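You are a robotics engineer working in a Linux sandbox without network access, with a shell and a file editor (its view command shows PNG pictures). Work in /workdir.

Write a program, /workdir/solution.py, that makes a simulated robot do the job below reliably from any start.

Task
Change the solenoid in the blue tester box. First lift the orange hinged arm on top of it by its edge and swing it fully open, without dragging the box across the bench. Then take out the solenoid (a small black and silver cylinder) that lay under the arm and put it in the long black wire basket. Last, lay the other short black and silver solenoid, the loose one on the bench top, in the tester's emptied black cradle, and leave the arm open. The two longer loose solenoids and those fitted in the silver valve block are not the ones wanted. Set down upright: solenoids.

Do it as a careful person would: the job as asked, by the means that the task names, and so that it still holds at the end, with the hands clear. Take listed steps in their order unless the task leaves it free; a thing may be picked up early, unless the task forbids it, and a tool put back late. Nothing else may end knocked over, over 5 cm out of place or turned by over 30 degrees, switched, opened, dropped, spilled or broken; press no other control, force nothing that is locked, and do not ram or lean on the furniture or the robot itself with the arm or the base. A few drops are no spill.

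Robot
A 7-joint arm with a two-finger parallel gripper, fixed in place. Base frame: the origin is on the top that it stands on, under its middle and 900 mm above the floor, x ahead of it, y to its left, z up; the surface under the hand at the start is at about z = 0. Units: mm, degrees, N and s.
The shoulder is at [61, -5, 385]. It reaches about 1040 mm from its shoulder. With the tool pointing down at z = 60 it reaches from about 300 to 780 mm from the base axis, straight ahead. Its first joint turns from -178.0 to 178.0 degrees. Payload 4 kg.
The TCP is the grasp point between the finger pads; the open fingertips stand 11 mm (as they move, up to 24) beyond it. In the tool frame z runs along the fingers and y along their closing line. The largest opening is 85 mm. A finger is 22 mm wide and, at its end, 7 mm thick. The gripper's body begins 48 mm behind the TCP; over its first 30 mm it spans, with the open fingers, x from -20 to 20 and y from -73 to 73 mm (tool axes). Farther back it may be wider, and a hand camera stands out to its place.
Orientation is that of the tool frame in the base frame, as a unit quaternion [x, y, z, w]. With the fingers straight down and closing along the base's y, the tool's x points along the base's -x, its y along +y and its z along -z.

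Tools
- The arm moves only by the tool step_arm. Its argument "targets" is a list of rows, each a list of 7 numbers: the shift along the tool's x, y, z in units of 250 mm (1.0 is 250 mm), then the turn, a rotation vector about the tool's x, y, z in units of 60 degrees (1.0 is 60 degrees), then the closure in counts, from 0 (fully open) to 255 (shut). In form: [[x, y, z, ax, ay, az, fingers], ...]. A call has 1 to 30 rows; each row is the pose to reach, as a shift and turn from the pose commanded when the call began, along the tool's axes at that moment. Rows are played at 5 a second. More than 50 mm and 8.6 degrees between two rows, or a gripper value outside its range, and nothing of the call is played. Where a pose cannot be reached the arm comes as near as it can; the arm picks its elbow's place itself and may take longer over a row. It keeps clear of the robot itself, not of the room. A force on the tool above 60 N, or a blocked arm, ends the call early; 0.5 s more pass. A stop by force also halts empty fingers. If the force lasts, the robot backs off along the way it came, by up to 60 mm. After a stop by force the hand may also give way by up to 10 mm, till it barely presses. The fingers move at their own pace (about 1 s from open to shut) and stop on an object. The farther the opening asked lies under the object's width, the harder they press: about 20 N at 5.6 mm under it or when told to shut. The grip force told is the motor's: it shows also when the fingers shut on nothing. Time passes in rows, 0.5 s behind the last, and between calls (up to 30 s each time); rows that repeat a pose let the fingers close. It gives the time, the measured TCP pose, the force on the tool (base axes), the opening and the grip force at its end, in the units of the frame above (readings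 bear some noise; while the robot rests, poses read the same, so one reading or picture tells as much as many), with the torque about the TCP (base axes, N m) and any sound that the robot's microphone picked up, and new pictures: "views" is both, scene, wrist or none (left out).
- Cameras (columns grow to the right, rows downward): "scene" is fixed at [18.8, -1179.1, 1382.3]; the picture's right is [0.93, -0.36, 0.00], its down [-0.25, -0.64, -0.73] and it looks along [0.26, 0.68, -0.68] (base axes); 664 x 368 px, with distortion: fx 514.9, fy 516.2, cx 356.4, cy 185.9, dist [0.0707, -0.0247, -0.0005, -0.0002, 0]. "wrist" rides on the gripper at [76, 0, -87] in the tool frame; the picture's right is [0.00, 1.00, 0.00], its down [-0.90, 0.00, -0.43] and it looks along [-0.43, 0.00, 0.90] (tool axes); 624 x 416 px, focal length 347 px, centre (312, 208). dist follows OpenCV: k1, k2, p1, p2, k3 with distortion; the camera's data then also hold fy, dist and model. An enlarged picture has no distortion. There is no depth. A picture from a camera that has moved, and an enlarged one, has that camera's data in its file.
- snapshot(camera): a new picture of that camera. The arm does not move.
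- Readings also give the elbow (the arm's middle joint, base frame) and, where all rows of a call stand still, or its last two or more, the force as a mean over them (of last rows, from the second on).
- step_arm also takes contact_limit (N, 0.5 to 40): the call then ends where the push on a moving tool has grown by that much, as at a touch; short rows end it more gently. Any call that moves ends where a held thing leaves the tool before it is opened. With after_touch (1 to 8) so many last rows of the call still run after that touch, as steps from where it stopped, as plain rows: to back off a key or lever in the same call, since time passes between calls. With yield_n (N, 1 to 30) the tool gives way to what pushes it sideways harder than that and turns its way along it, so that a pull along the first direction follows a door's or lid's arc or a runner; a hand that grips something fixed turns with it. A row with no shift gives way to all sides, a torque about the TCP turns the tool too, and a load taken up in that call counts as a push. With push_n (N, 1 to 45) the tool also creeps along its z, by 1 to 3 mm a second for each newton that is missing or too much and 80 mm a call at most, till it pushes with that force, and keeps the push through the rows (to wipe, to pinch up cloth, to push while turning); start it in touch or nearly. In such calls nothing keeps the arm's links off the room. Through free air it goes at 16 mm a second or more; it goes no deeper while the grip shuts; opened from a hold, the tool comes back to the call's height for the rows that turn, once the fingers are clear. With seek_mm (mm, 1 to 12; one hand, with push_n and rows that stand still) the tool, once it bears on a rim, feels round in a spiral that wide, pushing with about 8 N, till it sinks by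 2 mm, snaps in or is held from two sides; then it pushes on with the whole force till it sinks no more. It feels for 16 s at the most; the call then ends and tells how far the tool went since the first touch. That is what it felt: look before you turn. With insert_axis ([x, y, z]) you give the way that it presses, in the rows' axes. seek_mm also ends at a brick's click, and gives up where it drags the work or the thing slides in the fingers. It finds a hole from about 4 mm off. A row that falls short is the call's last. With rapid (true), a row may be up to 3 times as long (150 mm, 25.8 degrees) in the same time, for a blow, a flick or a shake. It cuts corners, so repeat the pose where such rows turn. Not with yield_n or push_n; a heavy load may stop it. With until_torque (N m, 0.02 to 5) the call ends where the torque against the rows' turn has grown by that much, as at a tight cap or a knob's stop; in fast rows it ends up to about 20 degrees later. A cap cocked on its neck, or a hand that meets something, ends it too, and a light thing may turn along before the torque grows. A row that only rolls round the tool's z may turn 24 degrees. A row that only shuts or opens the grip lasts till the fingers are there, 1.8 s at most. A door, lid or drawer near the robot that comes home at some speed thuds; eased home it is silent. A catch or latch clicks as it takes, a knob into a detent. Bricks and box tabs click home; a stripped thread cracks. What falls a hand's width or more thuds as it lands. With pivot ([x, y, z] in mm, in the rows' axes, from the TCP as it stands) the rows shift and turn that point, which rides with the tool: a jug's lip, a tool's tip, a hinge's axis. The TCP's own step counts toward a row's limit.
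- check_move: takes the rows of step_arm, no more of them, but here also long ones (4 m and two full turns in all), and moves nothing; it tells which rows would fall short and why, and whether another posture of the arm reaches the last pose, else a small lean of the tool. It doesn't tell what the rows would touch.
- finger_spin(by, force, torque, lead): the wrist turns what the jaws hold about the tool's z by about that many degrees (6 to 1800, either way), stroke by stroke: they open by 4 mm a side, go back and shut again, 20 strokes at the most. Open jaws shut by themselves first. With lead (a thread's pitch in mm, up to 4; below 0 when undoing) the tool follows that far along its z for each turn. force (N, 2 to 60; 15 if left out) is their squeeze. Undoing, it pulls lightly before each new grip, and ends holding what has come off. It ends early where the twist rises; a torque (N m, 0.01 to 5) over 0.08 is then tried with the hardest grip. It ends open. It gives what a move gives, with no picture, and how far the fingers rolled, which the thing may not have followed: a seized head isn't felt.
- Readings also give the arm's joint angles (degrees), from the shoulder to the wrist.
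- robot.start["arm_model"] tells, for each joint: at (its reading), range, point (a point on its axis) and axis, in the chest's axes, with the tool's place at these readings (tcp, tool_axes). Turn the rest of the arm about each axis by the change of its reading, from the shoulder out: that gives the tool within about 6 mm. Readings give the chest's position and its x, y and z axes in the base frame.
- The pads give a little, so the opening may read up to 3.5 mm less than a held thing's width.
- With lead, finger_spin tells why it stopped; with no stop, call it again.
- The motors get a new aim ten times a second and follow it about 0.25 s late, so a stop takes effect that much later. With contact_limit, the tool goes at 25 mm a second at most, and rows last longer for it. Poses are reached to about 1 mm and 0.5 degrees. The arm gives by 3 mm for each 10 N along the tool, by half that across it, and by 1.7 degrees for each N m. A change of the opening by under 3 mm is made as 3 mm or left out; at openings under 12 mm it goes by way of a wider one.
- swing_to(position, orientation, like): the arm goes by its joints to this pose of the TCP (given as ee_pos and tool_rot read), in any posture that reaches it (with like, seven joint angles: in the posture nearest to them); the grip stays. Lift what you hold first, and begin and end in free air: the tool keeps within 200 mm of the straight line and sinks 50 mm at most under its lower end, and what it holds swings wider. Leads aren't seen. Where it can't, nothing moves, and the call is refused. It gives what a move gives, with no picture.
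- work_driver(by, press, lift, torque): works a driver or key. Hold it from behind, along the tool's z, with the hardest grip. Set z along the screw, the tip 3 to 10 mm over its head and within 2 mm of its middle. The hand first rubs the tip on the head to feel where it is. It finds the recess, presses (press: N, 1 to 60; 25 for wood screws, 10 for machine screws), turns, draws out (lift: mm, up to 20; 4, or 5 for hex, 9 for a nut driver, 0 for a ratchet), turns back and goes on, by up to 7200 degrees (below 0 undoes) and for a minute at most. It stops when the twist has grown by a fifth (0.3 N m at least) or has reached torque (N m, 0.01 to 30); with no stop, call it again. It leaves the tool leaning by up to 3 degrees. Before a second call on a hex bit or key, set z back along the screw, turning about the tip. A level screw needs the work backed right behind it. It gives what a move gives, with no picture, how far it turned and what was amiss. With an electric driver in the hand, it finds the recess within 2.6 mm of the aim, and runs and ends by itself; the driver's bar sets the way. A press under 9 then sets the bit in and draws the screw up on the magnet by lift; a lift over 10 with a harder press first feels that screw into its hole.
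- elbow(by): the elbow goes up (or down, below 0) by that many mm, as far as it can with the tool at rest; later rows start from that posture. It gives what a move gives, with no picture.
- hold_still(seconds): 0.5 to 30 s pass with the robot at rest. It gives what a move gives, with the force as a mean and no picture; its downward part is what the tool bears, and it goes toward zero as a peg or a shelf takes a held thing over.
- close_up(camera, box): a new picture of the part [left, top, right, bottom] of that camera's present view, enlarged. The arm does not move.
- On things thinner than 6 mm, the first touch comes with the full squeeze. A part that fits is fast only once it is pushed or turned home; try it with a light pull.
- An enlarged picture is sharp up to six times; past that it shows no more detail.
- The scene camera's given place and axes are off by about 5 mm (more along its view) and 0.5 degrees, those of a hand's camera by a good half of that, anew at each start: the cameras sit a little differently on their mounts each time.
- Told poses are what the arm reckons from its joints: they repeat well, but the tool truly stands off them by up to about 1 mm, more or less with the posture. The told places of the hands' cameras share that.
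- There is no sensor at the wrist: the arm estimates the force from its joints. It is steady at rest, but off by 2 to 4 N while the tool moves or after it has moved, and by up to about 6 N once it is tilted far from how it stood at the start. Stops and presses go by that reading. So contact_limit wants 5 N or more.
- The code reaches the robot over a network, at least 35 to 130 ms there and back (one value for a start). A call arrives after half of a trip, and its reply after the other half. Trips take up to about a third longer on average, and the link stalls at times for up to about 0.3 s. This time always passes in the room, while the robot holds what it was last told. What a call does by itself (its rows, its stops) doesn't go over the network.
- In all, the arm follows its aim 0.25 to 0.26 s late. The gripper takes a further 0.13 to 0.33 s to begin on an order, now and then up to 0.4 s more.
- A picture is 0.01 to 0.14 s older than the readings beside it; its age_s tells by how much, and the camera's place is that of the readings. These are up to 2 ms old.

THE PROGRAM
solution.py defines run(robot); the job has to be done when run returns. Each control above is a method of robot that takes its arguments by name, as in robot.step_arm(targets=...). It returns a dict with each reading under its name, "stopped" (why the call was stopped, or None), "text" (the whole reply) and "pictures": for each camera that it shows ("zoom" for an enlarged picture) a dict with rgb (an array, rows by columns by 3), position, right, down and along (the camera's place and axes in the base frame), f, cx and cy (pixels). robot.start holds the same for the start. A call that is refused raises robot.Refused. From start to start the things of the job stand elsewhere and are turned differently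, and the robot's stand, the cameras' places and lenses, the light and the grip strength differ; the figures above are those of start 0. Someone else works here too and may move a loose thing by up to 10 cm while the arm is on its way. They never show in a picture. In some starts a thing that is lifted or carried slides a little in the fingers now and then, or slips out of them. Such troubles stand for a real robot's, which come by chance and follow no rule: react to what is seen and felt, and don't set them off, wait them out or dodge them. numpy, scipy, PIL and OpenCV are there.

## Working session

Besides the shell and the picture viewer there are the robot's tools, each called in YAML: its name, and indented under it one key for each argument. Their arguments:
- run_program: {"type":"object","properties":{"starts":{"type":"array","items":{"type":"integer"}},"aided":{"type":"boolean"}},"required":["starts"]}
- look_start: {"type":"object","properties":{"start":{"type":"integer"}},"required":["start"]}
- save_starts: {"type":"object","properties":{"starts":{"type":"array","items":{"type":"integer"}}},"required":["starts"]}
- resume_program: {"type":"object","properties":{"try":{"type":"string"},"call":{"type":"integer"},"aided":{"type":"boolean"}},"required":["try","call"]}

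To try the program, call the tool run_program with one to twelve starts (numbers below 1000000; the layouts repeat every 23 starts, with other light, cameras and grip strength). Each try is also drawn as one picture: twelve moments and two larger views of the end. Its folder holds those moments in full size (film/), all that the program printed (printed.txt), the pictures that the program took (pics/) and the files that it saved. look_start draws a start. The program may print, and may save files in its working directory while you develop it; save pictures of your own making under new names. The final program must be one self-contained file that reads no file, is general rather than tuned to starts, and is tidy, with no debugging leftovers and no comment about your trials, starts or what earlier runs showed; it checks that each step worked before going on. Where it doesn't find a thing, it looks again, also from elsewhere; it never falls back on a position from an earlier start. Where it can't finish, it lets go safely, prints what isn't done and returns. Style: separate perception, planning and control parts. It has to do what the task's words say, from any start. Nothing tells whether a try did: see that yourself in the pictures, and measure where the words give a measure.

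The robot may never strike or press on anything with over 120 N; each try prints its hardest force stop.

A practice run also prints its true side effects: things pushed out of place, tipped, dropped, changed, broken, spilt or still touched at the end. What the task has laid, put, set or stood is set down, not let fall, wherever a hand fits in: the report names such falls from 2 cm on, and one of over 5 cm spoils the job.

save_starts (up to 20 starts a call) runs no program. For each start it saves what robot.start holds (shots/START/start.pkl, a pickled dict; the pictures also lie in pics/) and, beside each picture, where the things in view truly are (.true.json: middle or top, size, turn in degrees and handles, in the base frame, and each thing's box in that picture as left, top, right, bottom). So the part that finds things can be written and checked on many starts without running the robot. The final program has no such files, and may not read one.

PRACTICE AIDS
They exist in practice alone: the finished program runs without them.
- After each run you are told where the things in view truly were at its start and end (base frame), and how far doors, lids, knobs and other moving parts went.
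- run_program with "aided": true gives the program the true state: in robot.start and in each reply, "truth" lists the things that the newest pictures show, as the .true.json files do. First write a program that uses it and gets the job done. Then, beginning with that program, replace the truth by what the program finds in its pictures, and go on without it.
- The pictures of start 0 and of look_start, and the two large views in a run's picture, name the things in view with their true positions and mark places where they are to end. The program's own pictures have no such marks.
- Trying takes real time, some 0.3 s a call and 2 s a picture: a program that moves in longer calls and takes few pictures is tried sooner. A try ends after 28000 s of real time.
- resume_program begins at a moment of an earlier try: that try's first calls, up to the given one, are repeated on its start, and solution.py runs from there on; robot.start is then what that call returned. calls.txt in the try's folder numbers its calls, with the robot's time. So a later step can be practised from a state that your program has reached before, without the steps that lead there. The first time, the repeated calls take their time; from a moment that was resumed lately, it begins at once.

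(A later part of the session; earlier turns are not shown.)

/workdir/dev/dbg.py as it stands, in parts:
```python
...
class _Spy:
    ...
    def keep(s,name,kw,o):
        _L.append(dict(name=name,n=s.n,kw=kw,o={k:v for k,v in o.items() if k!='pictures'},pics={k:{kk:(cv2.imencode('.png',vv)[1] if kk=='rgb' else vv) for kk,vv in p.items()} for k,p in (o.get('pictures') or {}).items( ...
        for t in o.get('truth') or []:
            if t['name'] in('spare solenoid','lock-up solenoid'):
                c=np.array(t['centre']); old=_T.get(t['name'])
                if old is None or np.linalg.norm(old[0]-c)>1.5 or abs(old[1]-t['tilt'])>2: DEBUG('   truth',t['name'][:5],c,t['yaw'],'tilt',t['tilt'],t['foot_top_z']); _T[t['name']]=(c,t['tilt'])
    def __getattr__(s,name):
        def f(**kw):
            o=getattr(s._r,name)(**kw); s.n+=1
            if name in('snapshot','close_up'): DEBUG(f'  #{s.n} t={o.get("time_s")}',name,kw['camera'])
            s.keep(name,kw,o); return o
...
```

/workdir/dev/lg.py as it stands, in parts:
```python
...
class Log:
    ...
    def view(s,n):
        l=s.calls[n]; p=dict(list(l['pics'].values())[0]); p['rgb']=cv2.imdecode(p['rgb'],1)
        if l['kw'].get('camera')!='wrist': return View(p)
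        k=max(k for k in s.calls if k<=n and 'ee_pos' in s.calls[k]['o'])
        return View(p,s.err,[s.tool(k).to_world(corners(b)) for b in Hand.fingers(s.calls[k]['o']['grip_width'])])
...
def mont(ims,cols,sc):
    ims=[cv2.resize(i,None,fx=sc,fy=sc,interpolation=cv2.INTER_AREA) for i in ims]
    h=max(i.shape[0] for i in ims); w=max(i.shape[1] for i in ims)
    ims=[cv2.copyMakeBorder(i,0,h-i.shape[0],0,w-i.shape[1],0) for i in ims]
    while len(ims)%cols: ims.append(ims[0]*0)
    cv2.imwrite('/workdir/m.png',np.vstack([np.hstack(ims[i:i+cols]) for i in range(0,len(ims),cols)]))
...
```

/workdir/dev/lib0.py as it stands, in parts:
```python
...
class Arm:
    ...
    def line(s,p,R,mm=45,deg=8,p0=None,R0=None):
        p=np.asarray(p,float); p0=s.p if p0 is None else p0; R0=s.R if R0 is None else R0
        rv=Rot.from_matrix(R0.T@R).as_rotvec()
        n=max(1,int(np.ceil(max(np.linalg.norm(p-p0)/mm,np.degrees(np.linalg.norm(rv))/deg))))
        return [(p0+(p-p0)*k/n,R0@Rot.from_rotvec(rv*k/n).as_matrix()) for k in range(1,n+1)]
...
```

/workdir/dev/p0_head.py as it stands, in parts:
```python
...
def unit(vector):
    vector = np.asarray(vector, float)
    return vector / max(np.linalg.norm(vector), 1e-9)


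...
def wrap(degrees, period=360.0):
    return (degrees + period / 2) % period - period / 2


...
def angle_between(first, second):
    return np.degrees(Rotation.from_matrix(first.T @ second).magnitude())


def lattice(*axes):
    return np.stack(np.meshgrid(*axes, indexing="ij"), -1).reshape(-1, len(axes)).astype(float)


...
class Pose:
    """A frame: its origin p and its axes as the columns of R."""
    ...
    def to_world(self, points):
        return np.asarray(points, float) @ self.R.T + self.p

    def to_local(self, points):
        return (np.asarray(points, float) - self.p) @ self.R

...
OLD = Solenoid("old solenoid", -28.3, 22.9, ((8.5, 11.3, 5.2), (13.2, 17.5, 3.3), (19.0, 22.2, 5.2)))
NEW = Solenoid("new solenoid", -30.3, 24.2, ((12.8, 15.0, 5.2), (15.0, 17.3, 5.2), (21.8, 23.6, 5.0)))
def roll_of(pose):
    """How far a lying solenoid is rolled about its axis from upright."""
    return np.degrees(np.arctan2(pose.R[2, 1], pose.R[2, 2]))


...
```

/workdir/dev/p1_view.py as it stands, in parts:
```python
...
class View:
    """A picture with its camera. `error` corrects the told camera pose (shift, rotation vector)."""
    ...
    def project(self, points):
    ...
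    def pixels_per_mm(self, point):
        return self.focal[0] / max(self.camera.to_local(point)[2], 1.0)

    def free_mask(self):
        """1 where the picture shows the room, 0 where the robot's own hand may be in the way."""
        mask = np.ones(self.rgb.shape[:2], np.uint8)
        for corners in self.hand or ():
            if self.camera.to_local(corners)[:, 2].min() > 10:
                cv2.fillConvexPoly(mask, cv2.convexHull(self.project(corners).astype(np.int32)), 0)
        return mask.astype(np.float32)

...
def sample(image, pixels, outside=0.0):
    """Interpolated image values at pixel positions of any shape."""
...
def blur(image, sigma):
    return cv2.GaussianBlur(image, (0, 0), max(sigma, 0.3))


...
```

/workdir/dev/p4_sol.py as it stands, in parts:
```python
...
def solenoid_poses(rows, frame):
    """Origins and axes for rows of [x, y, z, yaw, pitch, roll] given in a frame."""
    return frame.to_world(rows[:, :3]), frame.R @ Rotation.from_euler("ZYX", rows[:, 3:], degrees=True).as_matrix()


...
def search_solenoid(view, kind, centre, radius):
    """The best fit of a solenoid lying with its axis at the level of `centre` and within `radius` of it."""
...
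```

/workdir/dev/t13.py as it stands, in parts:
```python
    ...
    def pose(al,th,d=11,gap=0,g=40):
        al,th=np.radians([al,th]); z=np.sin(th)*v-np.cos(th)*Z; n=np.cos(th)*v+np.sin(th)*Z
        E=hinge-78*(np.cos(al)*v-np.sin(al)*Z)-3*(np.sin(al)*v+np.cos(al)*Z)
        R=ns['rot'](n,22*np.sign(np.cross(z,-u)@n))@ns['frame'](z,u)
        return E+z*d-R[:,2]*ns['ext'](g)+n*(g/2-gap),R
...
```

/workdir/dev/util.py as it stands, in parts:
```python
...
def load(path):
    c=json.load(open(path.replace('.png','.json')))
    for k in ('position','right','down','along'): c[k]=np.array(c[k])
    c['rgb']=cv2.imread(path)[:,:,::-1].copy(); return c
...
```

View /workdir/m.png

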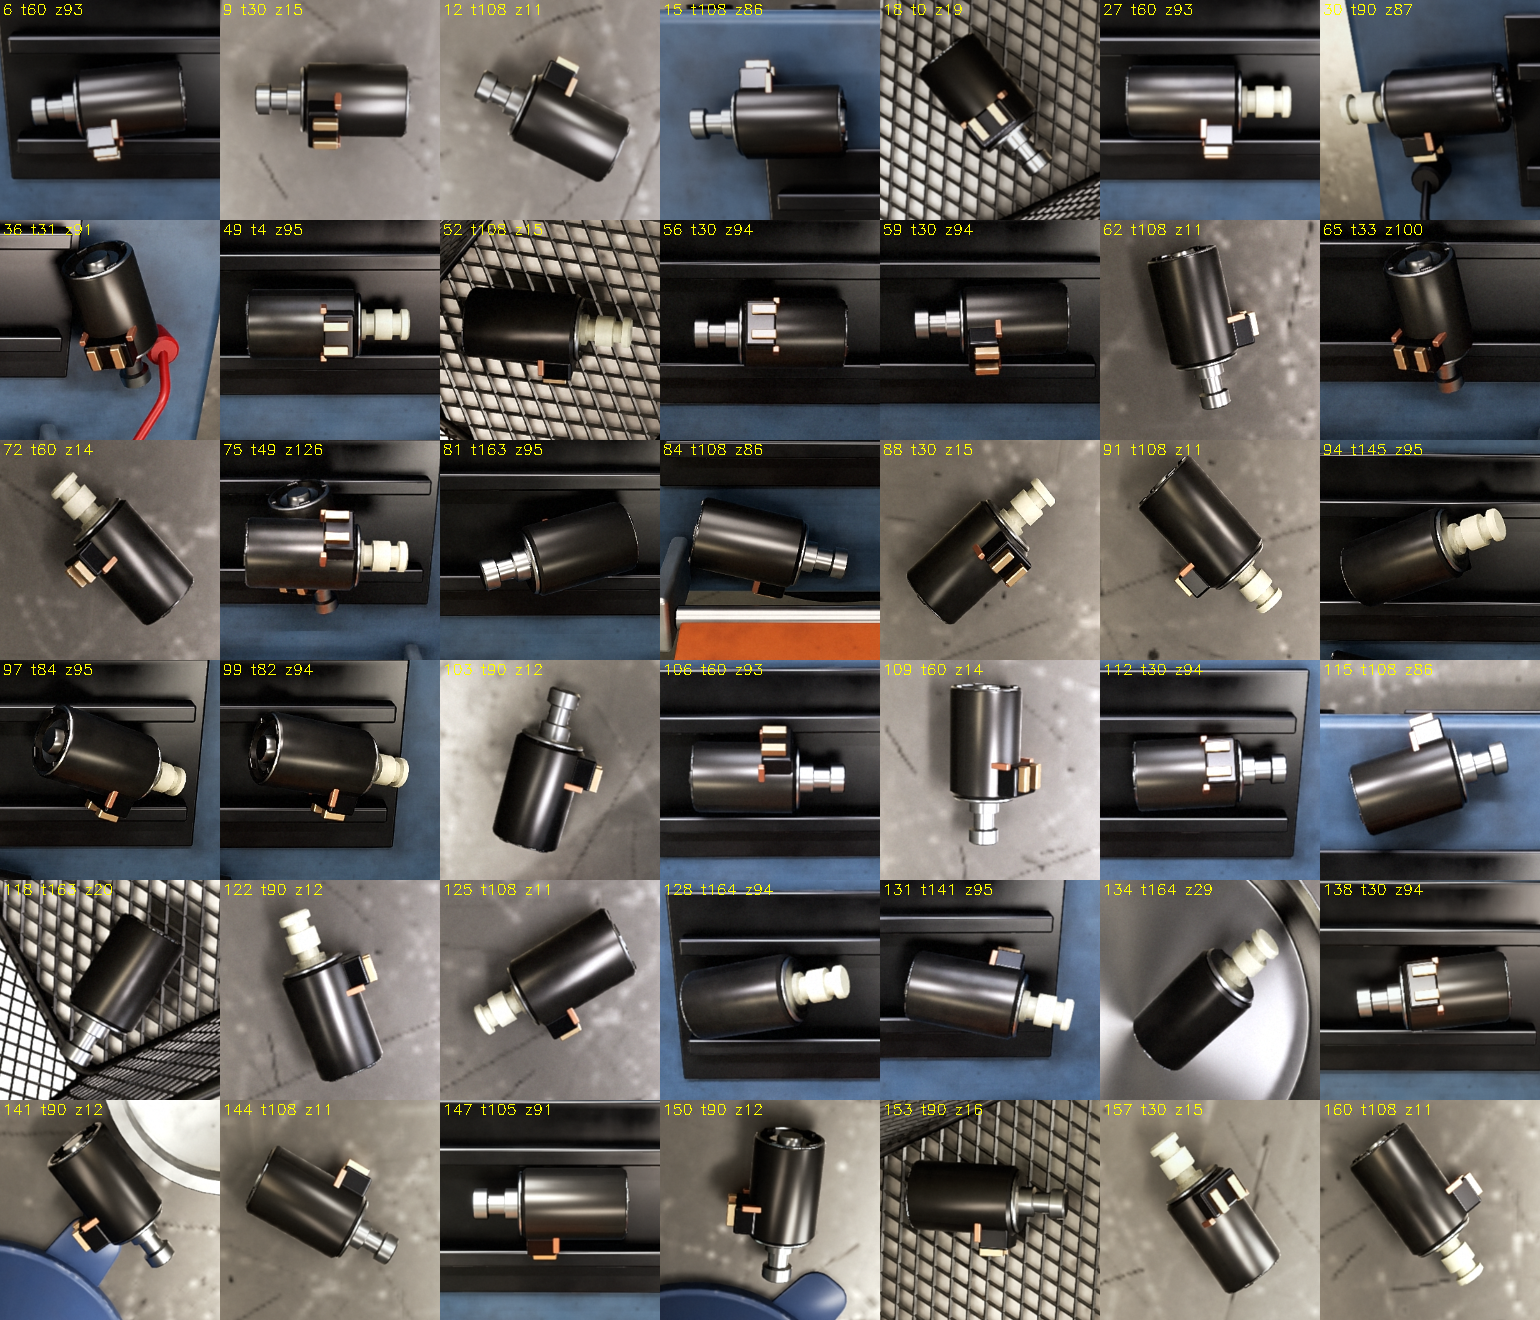

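```bash
cd /workdir/dev; cat > t20.py <<'EOF'
from lg import *
D,C=pickle.load(open('data.pkl','rb'))
ims=[]
for i in (103,150,122,109,88,125):
    e=D[i]; v=View(e['pic'],e['err']); k=OLD if e['kind']=='old' else NEW; t=e['t']
    c=np.array(t['centre']); c[2]=12
    p,s=search_solenoid(v,k,c,9)
    eye=p.to_local(v.camera.p); ax=p.R[:,0]; side=unit(np.cross(v.camera.p-p.p,ax)); F=Pose(p.p,np.column_stack([ax,side,np.cross(ax,side)]))
    S=11; g=lattice(np.arange(-22,22,1/S)[::-1],np.arange(-34,28,1/S),[0])[:,[1,0,2]]
    im=sample(v.rgb[:,:,::-1].astype(np.float32),v.project(F.to_world(g))).reshape(44*S,-1,3); im=np.ascontiguousarray((255*(im/255)**.6).astype(np.uint8))
    for x in range(-30,28,5): cv2.line(im,((x+34)*S,0),((x+34)*S,12 if x else 30),(0,255,255),1); cv2.line(im,((x+34)*S,44*S),((x+34)*S,44*S-(12 if x else 30)),(0,255,255),1)
    for y in range(-20,21,5): cv2.line(im,(0,(22-y)*S),(12 if y else 30,(22-y)*S),(0,255,255),1); cv2.line(im,(62*S,(22-y)*S),(62*S-(12 if y else 30),(22-y)*S),(0,255,255),1)
    e2=F.to_local(v.camera.p); print(i,k.name,t['tilt'],round(roll_of(p)),round(s,1),'eye tilt along axis',round(np.degrees(np.arctan2(e2[0],e2[2]))),'view roll',round(np.degrees(np.arctan2(eye[1],eye[2]))),round(wrap(p.yaw-t['yaw']))); ims.append(im)
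mont(ims,2,1)
EOF
python t20.py
```

```text
103 old solenoid 90 18 4.6 eye tilt along axis 7 view roll 20 -2
150 old solenoid 90 89 5.3 eye tilt along axis -21 view roll 87 4
122 new solenoid 90 72 4.8 eye tilt along axis 7 view roll 68 0
109 old solenoid 60 -52 5.0 eye tilt along axis -9 view roll -51 2
88 new solenoid 30 29 8.0 eye tilt along axis 5 view roll 34 0
125 new solenoid 108 -77 5.4 eye tilt along axis -5 view roll -83 0
```

View /workdir/m.png

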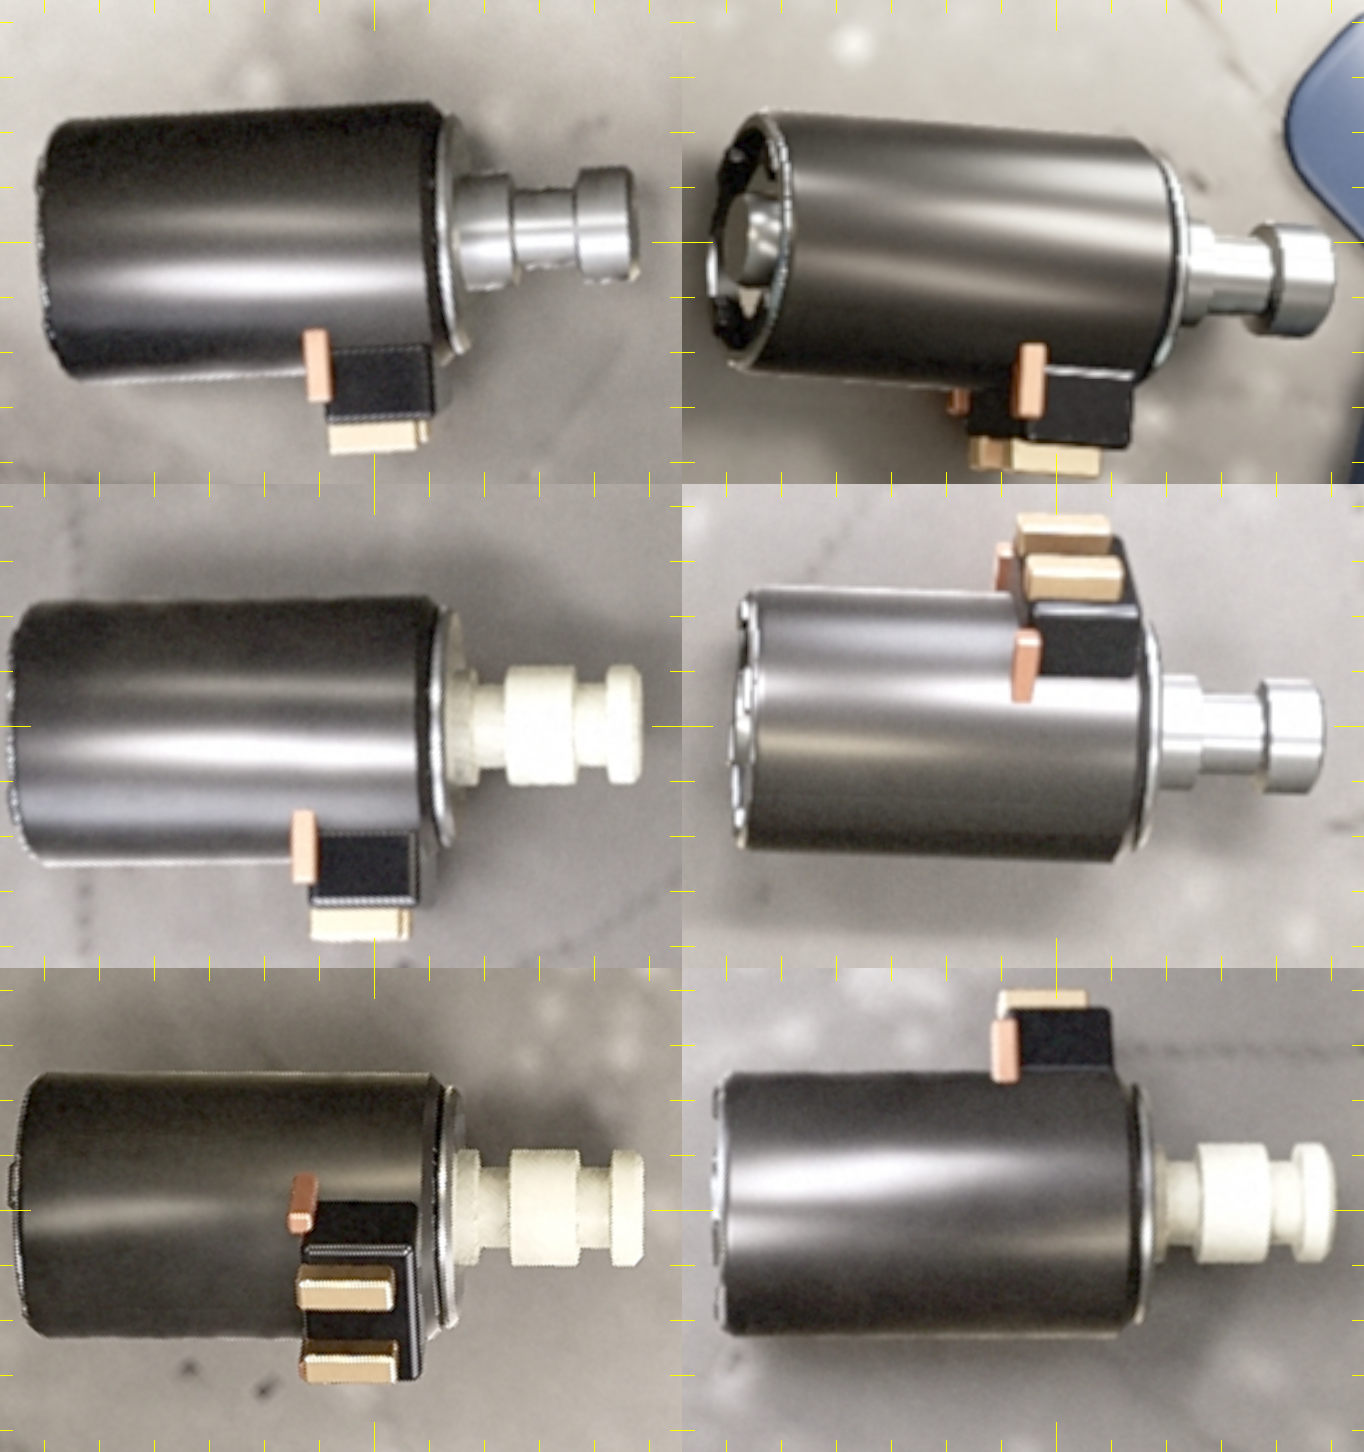

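```bash
cd /workdir/dev; cat > m2.py <<'EOF'
from lg import *
G=dict(back_old=-28.3,back_new=-30.3,rim=1.2,can_front=5.0,disc_x=6.6,disc_r=10.7,nr=5.2,
 o1=12.0,o2=18.3,otip=22.9,on=3.5,n0=9.5,n1=12.5,n2=18.5,n3=21.5,ntip=24.2,nn=3.9,
 bx0=-5.,bx1=5.,by=7.7,bz0=9.2,bz1=16.3,gx0=-5.,gx1=3.,gy0=2.6,gy1=5.6,gz1=19.,tx0=-6.5,tx1=-4.3,ty0=7.5,ty1=9.,tz0=8.5,tz1=14.5)
P=dict(sg=0.3,k=1.0,eps=0.04,wide=1.2,base=0.1,off=20.,sub=0.5)
def model(name,G):
    g=type('g',(),G); back=g.back_old if name=='old' else g.back_new
    if name=='old': prof=[(7.3,g.o1,g.nr),(g.o1,g.o2,g.on),(g.o2,g.otip,g.nr)]
    else: prof=[(7.3,g.n0,g.nr),(g.n0,g.n1,g.nn),(g.n1,g.n2,g.nr),(g.n2,g.n3,g.nn),(g.n3,g.ntip,g.nr)]
    R=[]
    def line(x0,x1,r,n,w):
        for s in(-1,1):
            for x in x0+(np.arange(n)+.5)/n*(x1-x0): R.append((x,s*r,0,1,0,0,w))
    def arc(x,r,n,w,far=False):
        for a in np.radians(np.linspace(-62,62,n))+np.pi*far: R.append((x,r*np.sin(a),r*np.cos(a),0,np.cos(a),-np.sin(a),w))
    line(back+g.rim+.5,g.can_front-.5,12,10,1.5)
    arc(back+g.rim,11.8,9,1.2); arc(back+g.rim,11.8,7,1.2,True); arc(g.disc_x,g.disc_r,9,1); arc(g.disc_x,g.disc_r,7,1,True)
    for x0,x1,r in prof:
        line(x0+.3,x1-.3,r,2 if x1-x0>3.5 else 1,1.5)
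        if r==g.nr:
            for x in (x0,x1):
                if x>7.5: arc(x,r-.2,4,1)
    arc(prof[-1][1],g.nr-.2,4,1,True)
    boxes=[((g.bx0,-g.by,g.bz0),(g.bx1,g.by,g.bz1),.6)]
    for s in (-1,1):
        for (x0,x1,y0,y1,z0,z1) in ((g.gx0,g.gx1,g.gy0,g.gy1,g.bz1,g.gz1),(g.tx0,g.tx1,g.ty0,g.ty1,g.tz0,g.tz1)):
            boxes.append(((x0,min(s*y0,s*y1),z0),(x1,max(s*y0,s*y1),z1),1.))
    B=[]
    for lo,hi,w in boxes:
        lo,hi=np.array(lo),np.array(hi); mid,half=(lo+hi)/2,(hi-lo)/2
        for a in range(3):
            b,c=(a+1)%3,(a+2)%3; n=max(1,int(round(2*half[a]/(3.2 if w==1 else 4.5)+.01)))
            for sb in(-1,1):
                for sc in(-1,1):
                    for u in (np.arange(n)+.5)/n*2-1:
                        E=np.eye(3); B.append((*(mid+half*(E[a]*u+E[b]*sb+E[c]*sc)),*E[a],*(E[b]*sb),*(E[c]*sc),w*half[a]/n/1.1))
    return dict(R=np.array(R,np.float32),B=np.array(B,np.float32),back=back,boxes=boxes,tip=prof[-1][1],g=g)
class Edges:
    def __init__(s,view,near,P=P):
        s.view=view; s.P=P; s.sc=sc=view.pixels_per_mm(near)
        im=blur(np.log(view.rgb.astype(np.float32)+P['off']),max(P['sg']*sc,.7))
        gx,gy=(cv2.Sobel(im,cv2.CV_32F,*d,ksize=3)*sc/8 for d in((1,0),(0,1)))
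        xx,yy,xy=(gx*gx).mean(2),(gy*gy).mean(2),(gx*gy).mean(2); E=xx+yy
        s.F=np.dstack([yy-xx,-2*xy])*(view.free_mask()/(E+P['k']*blur(E,P['wide']*sc)+P['eps']**2))[...,None]; s.cache={}
    def field(s,soft):
        if soft not in s.cache: s.cache[soft]=(blur(s.F,soft*s.sc)-s.P['sub']*blur(s.F,(soft*2+1.5)*s.sc))*(1+soft)
        return s.cache[soft]
    def points(s,M,O,A,block=True):
        eye=((s.view.camera.p-O)[:,None]@A).astype(np.float32); d=eye/np.linalg.norm(eye,axis=2,keepdims=True)
        up=d[:,0]*np.float32([0,1,1]); up/=np.linalg.norm(up,axis=1,keepdims=True); ax=np.broadcast_to(np.float32([1,0,0]),up.shape)
        Fr=np.stack([ax,np.cross(up,ax),up],1); R,B=M['R'],M['B']
        p=R[:,:3]@Fr; t=R[:,3:6]@Fr; w=np.broadcast_to(R[:,6],p.shape[:2])
        if block:
            f1,f2=d[:,0]@B[:,6:9].T>0.03,d[:,0]@B[:,9:12].T>0.03
            p=np.concatenate([p,np.broadcast_to(B[:,:3],(len(O),len(B),3))],1); t=np.concatenate([t,np.broadcast_to(B[:,3:6],(len(O),len(B),3))],1)
            w=np.concatenate([w,B[:,12]*np.where(f1&f2,.4,f1|f2).astype(np.float32)],1)
        d=eye-p; d/=np.linalg.norm(d,axis=2,keepdims=True); d=np.where(np.abs(d)<1e-4,np.float32(1e-4),d)
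        def slab(k,lo,hi): a,b=(lo-p[...,k])/d[...,k],(hi-p[...,k])/d[...,k]; return np.minimum(a,b),np.maximum(a,b)
        def tube(r,lo,hi):
            a=d[...,1]**2+d[...,2]**2; m=-(p[...,1]*d[...,1]+p[...,2]*d[...,2])/a; h=np.sqrt(np.maximum(m*m-(p[...,1]**2+p[...,2]**2-r*r)/a,0)); x0,x1=slab(0,lo,hi)
            return np.minimum(m+h,x1)-np.maximum(np.maximum(m-h,x0),0)>1.0
        hid=tube(11.6,M['back']+1.3,6.3)|tube(4.6,M['tip']-3,M['tip']-.2)|tube(3.2,6,M['tip']-.2)
        if block:
            lo,hi,_=M['boxes'][0]; iv=[slab(k,lo[k]+.2,hi[k]-.2) for k in range(3)]
            hid|=np.minimum(np.minimum(iv[0][1],iv[1][1]),iv[2][1])-np.maximum(np.maximum(iv[0][0],iv[1][0]),np.maximum(iv[2][0],0))>1.0
        w=w*~hid*np.sqrt(np.maximum(1-(t*d).sum(2)**2,0))
        At=A.transpose(0,2,1); W=O[:,None]+p@At; u=s.view.project(W); du=s.view.project(W+t@At)-u
        return u,du,w
    def score(s,M,O,A,soft,block=True):
        u,du,w=s.points(M,O,A,block); f=sample(s.field(soft),u); x,y=du[...,0],du[...,1]
        return (w*((f[...,0]*(x*x-y*y)+f[...,1]*2*x*y)/(x*x+y*y+1e-6)-s.P['base'])).sum(1)
def cem(score,mean,spread,rounds,n=60,rng=None):
    rng=rng or np.random.default_rng(0); mean=np.array(mean,float); cov=np.diag(np.array(spread,float)**2); best,bv=mean,-np.inf
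    for _ in range(rounds):
        rows=np.vstack([best,rng.multivariate_normal(mean,cov,n)]); sc=score(rows); o=np.argsort(-sc)[:n//6]; best,bv=rows[o[0]],sc[o[0]]
        dev=rows[o]-mean; cov=.45*cov+.4*dev.T@dev/len(o); mean=rows[o].mean(0)
    return best,float(bv)
def refine(Es,M,pose,spread,softs=(1.,.4),rounds=10):
    for soft in softs:
        row,v=cem(lambda rows: sum(E.score(M,*solenoid_poses(rows,pose),soft) for E in Es)/len(Es),np.zeros(6),np.array(spread)*soft,rounds)
        O,A=solenoid_poses(row[None],pose); pose=Pose(O[0],A[0])
    return pose,v
def overlay(E,M,pose,txt='',half=38,size=300):
    v=E.view; c=pose.to_world([-3,0,0]); u0=v.project(c); k=size/2/(half*v.pixels_per_mm(c))
    im=cv2.warpAffine(v.rgb[:,:,::-1],np.array([[k,0,size/2-u0[0]*k],[0,k,size/2-u0[1]*k]]),(size,size),flags=cv2.INTER_CUBIC)
    u,du,w=E.points(M,pose.p[None],pose.R[None])
    for a,b,ww in zip(u[0],du[0],w[0]):
        if ww>0.05: cv2.line(im,tuple((((a-b*.7-u0)*k+size/2)*16).astype(int).tolist()),tuple((((a+b*.7-u0)*k+size/2)*16).astype(int).tolist()),(0,255,0),1,16,4)
    cv2.putText(im,txt,(2,14),0,.5,(0,255,255),1); return im
def truth_poses(t,k):
    c=np.cos(np.radians(t['tilt'])); s=np.sin(np.radians(t['tilt'])); h=(t['foot_top_z'][1]-t['foot_top_z'][0])/2
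    r20=np.linspace(0,s,200); err=np.abs(k.length/2*r20+12*np.sqrt(np.maximum(s*s-r20**2,0))+15.5*abs(c)-h)+r20*1.5
    a=r20[np.argmin(err)]; out=[]
    for sp in (-1,1):
        for sr in(-1,1):
            R=Rotation.from_euler('ZYX',[t['yaw'],sp*np.degrees(np.arcsin(a)),sr*np.degrees(np.arctan2(np.sqrt(max(s*s-a*a,0)),c))],degrees=True).as_matrix()
            out.append(Pose(np.array(t['centre'])-R@(k.middle+[0,0,3.5]),R))
    return out
KIND=dict(old=OLD,new=NEW)
EOF
cat > t21.py <<'EOF'
from m2 import *
from multiprocessing import Pool
D,C=pickle.load(open('data.pkl','rb')); Ms={k:model(k,G) for k in KIND}
def label(i):
    e=D[i]; v=View(e['pic'],e['err'],e['hand']); E=Edges(v,np.array(e['t']['centre'])); M=Ms[e['kind']]
    fits=[(*refine([E],M,p,(1,1,1,1.5,2,2.5)),p) for p in truth_poses(e['t'],KIND[e['kind']])]
    p,s,p0=max(fits,key=lambda f:f[1]-.3*angle_between(f[0].R,f[2].R)); return (p.p,p.R,s,p0.p,p0.R)
if __name__=='__main__':
    import os; print(os.cpu_count(),len(Ms['old']['R']),len(Ms['old']['B'])); cv2.setNumThreads(1); t0=time.time()
    with Pool(os.cpu_count()) as pool: Lb=pool.map(label,range(len(D)))
    pickle.dump(Lb,open('labels.pkl','wb')); print(time.time()-t0)
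    S=np.array([l[2] for l in Lb]); dp=np.array([np.linalg.norm(l[0]-l[3]) for l in Lb]); da=np.array([angle_between(l[1],l[4]) for l in Lb])
    print(np.percentile(S,[0,5,25,50,75,100]),np.percentile(dp,[50,75,95,100]),np.percentile(da,[50,75,95,100]))
    ims=[]
    for i in list(np.argsort(S)[:10])+[0,6,9,12,27,36,65,81,94,134]:
        e=D[i]; E=Edges(View(e['pic'],e['err'],e['hand']),Lb[i][0]); ims.append(overlay(E,Ms[e['kind']],Pose(*Lb[i][:2]),f'{i} {S[i]:.0f} {dp[i]:.0f}mm {da[i]:.0f}d'))
    mont(ims,5,1)
EOF
OMP_NUM_THREADS=1 OPENBLAS_NUM_THREADS=1 python t21.py
```

```text
2 80 100
31.345796585083008
[15.2 22.8 28.9 32.6 35.6 49.7] [2.1 3.1 5.5 7.1] [ 2.6  5.2  9.8 13.3]
```

View /workdir/m.png

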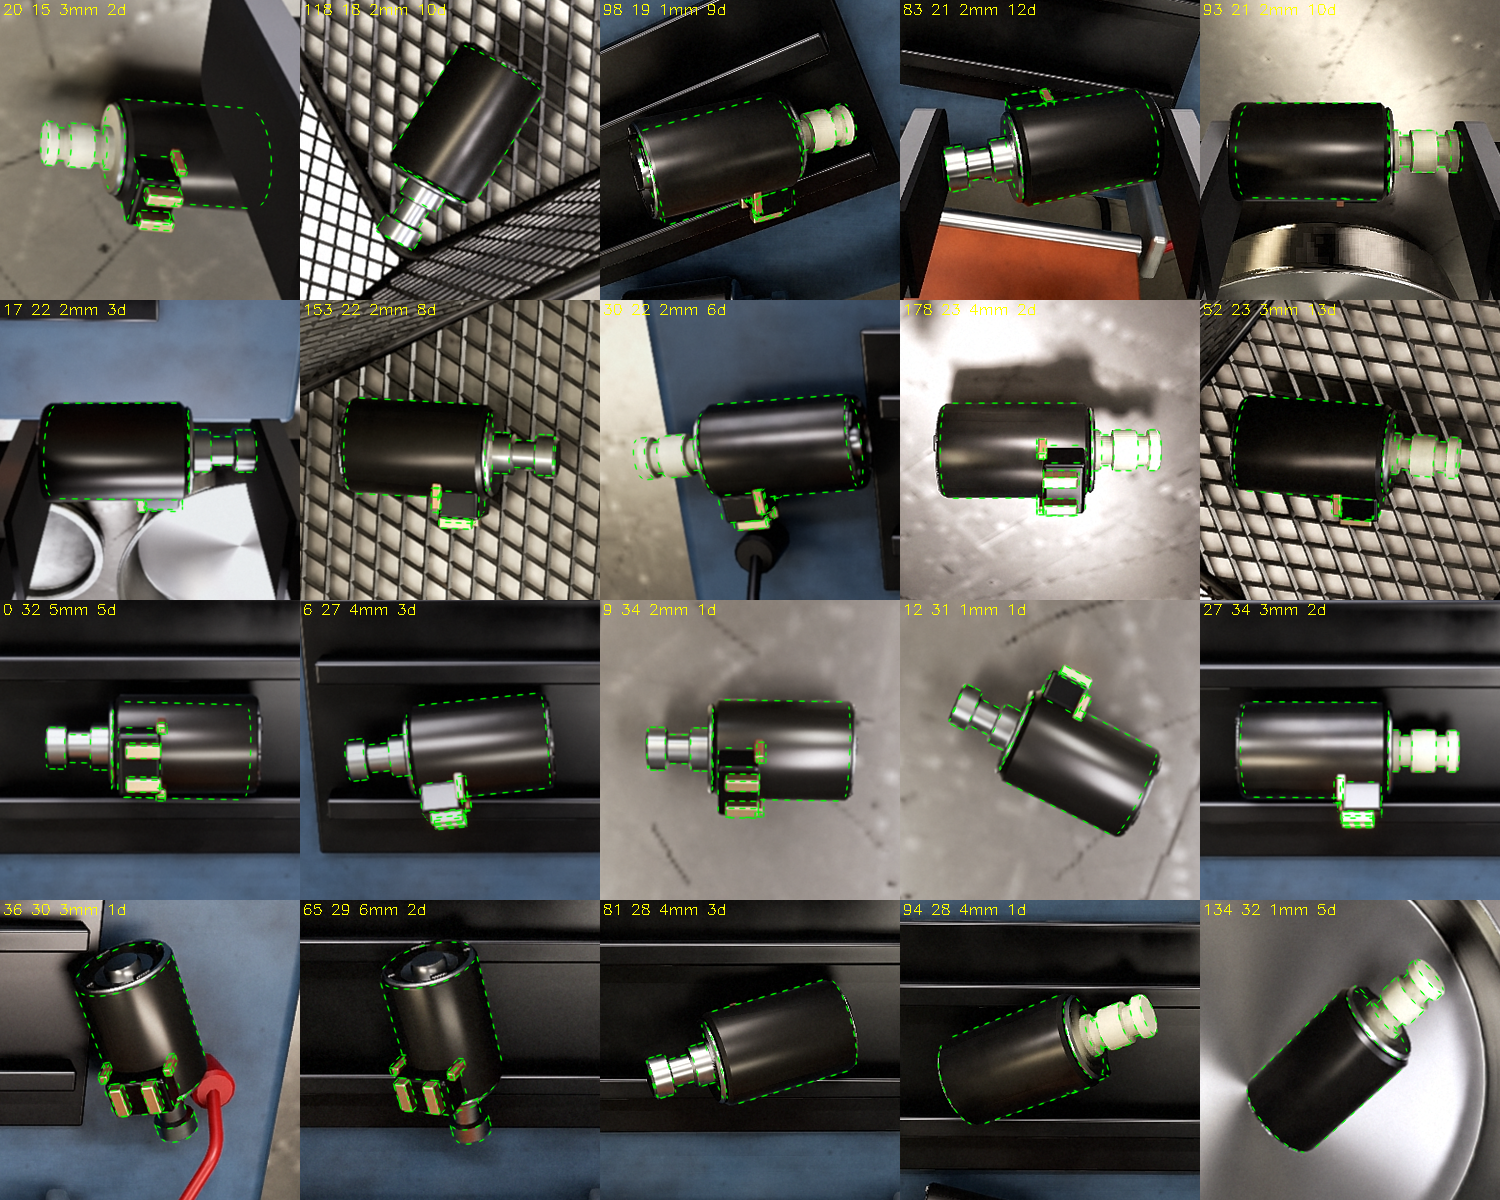

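```bash
cd /workdir/dev; cat > t22.py <<'EOF'
from m2 import *
cv2.setNumThreads(1)
D,C=pickle.load(open('data.pkl','rb')); Lb=pickle.load(open('labels.pkl','rb'))
idx=[i for i in range(len(D)) if i%3!=0 and D[i]['tag']!='hand' or i%5==0][:110]
Es={i:Edges(View(D[i]['pic'],D[i]['err'],D[i]['hand']),Lb[i][0]) for i in idx}; poses={i:Pose(*Lb[i][:2]) for i in idx}
G=dict(G); G['rim']=0.3
def total(G,ii):
    Ms={k:model(k,G) for k in KIND}; tot=0
    for i in ii:
        p=poses[i]; u,du,w=Es[i].points(Ms[D[i]['kind']],p.p[None],p.R[None]); tot+=Es[i].score(Ms[D[i]['kind']],p.p[None],p.R[None],.3)[0]/w.sum()
    return tot/len(ii)
for it in range(3):
    for name in G:
        if name in('rim','can_front','bz0'): continue
        best=max((total({**G,name:G[name]+d},idx)-abs(d)*1e-4,d) for d in ((-.6,-.3,0,.3,.6) if it==0 else (-.2,0,.2)))
        G[name]=round(G[name]+best[1],1)
    Ms={k:model(k,G) for k in KIND}
    for i in idx:
        p=poses[i]; p0=Lb[i][3]; ray=unit(p0-Es[i].view.camera.p)
        def sc(rows):
            O,A=solenoid_poses(rows,p); return Es[i].score(Ms[D[i]['kind']],O,A,.3)-.3*((O-p0)@ray)**2
        row,v=cem(sc,np.zeros(6),(.4,.4,.6,.7,1,1),8); O,A=solenoid_poses(row[None],p); poses[i]=Pose(O[0],A[0])
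    print(round(best[0],3),G, np.median([Pose(*Lb[i][3:5]).to_local(poses[i].p) for i in idx],0),flush=True)
EOF
OMP_NUM_THREADS=1 OPENBLAS_NUM_THREADS=1 python t22.py
```

```text
0.321 {'back_old': -28.9, 'back_new': -30.3, 'rim': 0.3, 'can_front': 5.0, 'disc_x': 6.6, 'disc_r': 10.4, 'nr': 5.2, 'o1': 12.0, 'o2': 18.0, 'otip': 22.9, 'on': 3.2, 'n0': 9.5, 'n1': 12.5, 'n2': 18.5, 'n3': 21.5, 'ntip': 24.2, 'nn': 3.6, 'bx0': -5.6, 'bx1': 4.7, 'by': 7.4, 'bz0': 9.2, 'bz1': 16.6, 'gx0': -5.0, 'gx1': 3.0, 'gy0': 2.6, 'gy1': 5.6, 'gz1': 19.0, 'tx0': -5.9, 'tx1': -4.3, 'ty0': 8.1, 'ty1': 8.7, 'tz0': 7.9, 'tz1': 13.9} [0.1 0.4 0.2]
0.341 {'back_old': -28.9, 'back_new': -30.5, 'rim': 0.3, 'can_front': 5.0, 'disc_x': 6.6, 'disc_r': 10.4, 'nr': 5.2, 'o1': 12.0, 'o2': 18.0, 'otip': 22.7, 'on': 3.2, 'n0': 9.5, 'n1': 12.7, 'n2': 18.5, 'n3': 21.7, 'ntip': 24.2, 'nn': 3.6, 'bx0': -5.4, 'bx1': 4.7, 'by': 7.2, 'bz0': 9.2, 'bz1': 16.6, 'gx0': -4.8, 'gx1': 3.0, 'gy0': 2.6, 'gy1': 5.6, 'gz1': 19.0, 'tx0': -5.9, 'tx1': -4.1, 'ty0': 8.3, 'ty1': 8.9, 'tz0': 7.7, 'tz1': 13.9} [0.  0.3 0.1]
0.347 {'back_old': -28.9, 'back_new': -30.7, 'rim': 0.3, 'can_front': 5.0, 'disc_x': 6.6, 'disc_r': 10.4, 'nr': 5.2, 'o1': 12.0, 'o2': 18.0, 'otip': 22.7, 'on': 3.2, 'n0': 9.5, 'n1': 12.7, 'n2': 18.5, 'n3': 21.7, 'ntip': 24.2, 'nn': 3.6, 'bx0': -5.2, 'bx1': 4.7, 'by': 7.2, 'bz0': 9.2, 'bz1': 16.6, 'gx0': -4.8, 'gx1': 3.0, 'gy0': 2.6, 'gy1': 5.6, 'gz1': 19.0, 'tx0': -5.9, 'tx1': -4.1, 'ty0': 8.5, 'ty1': 8.9, 'tz0': 7.9, 'tz1': 13.9} [0.1 0.3 0.3]
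```

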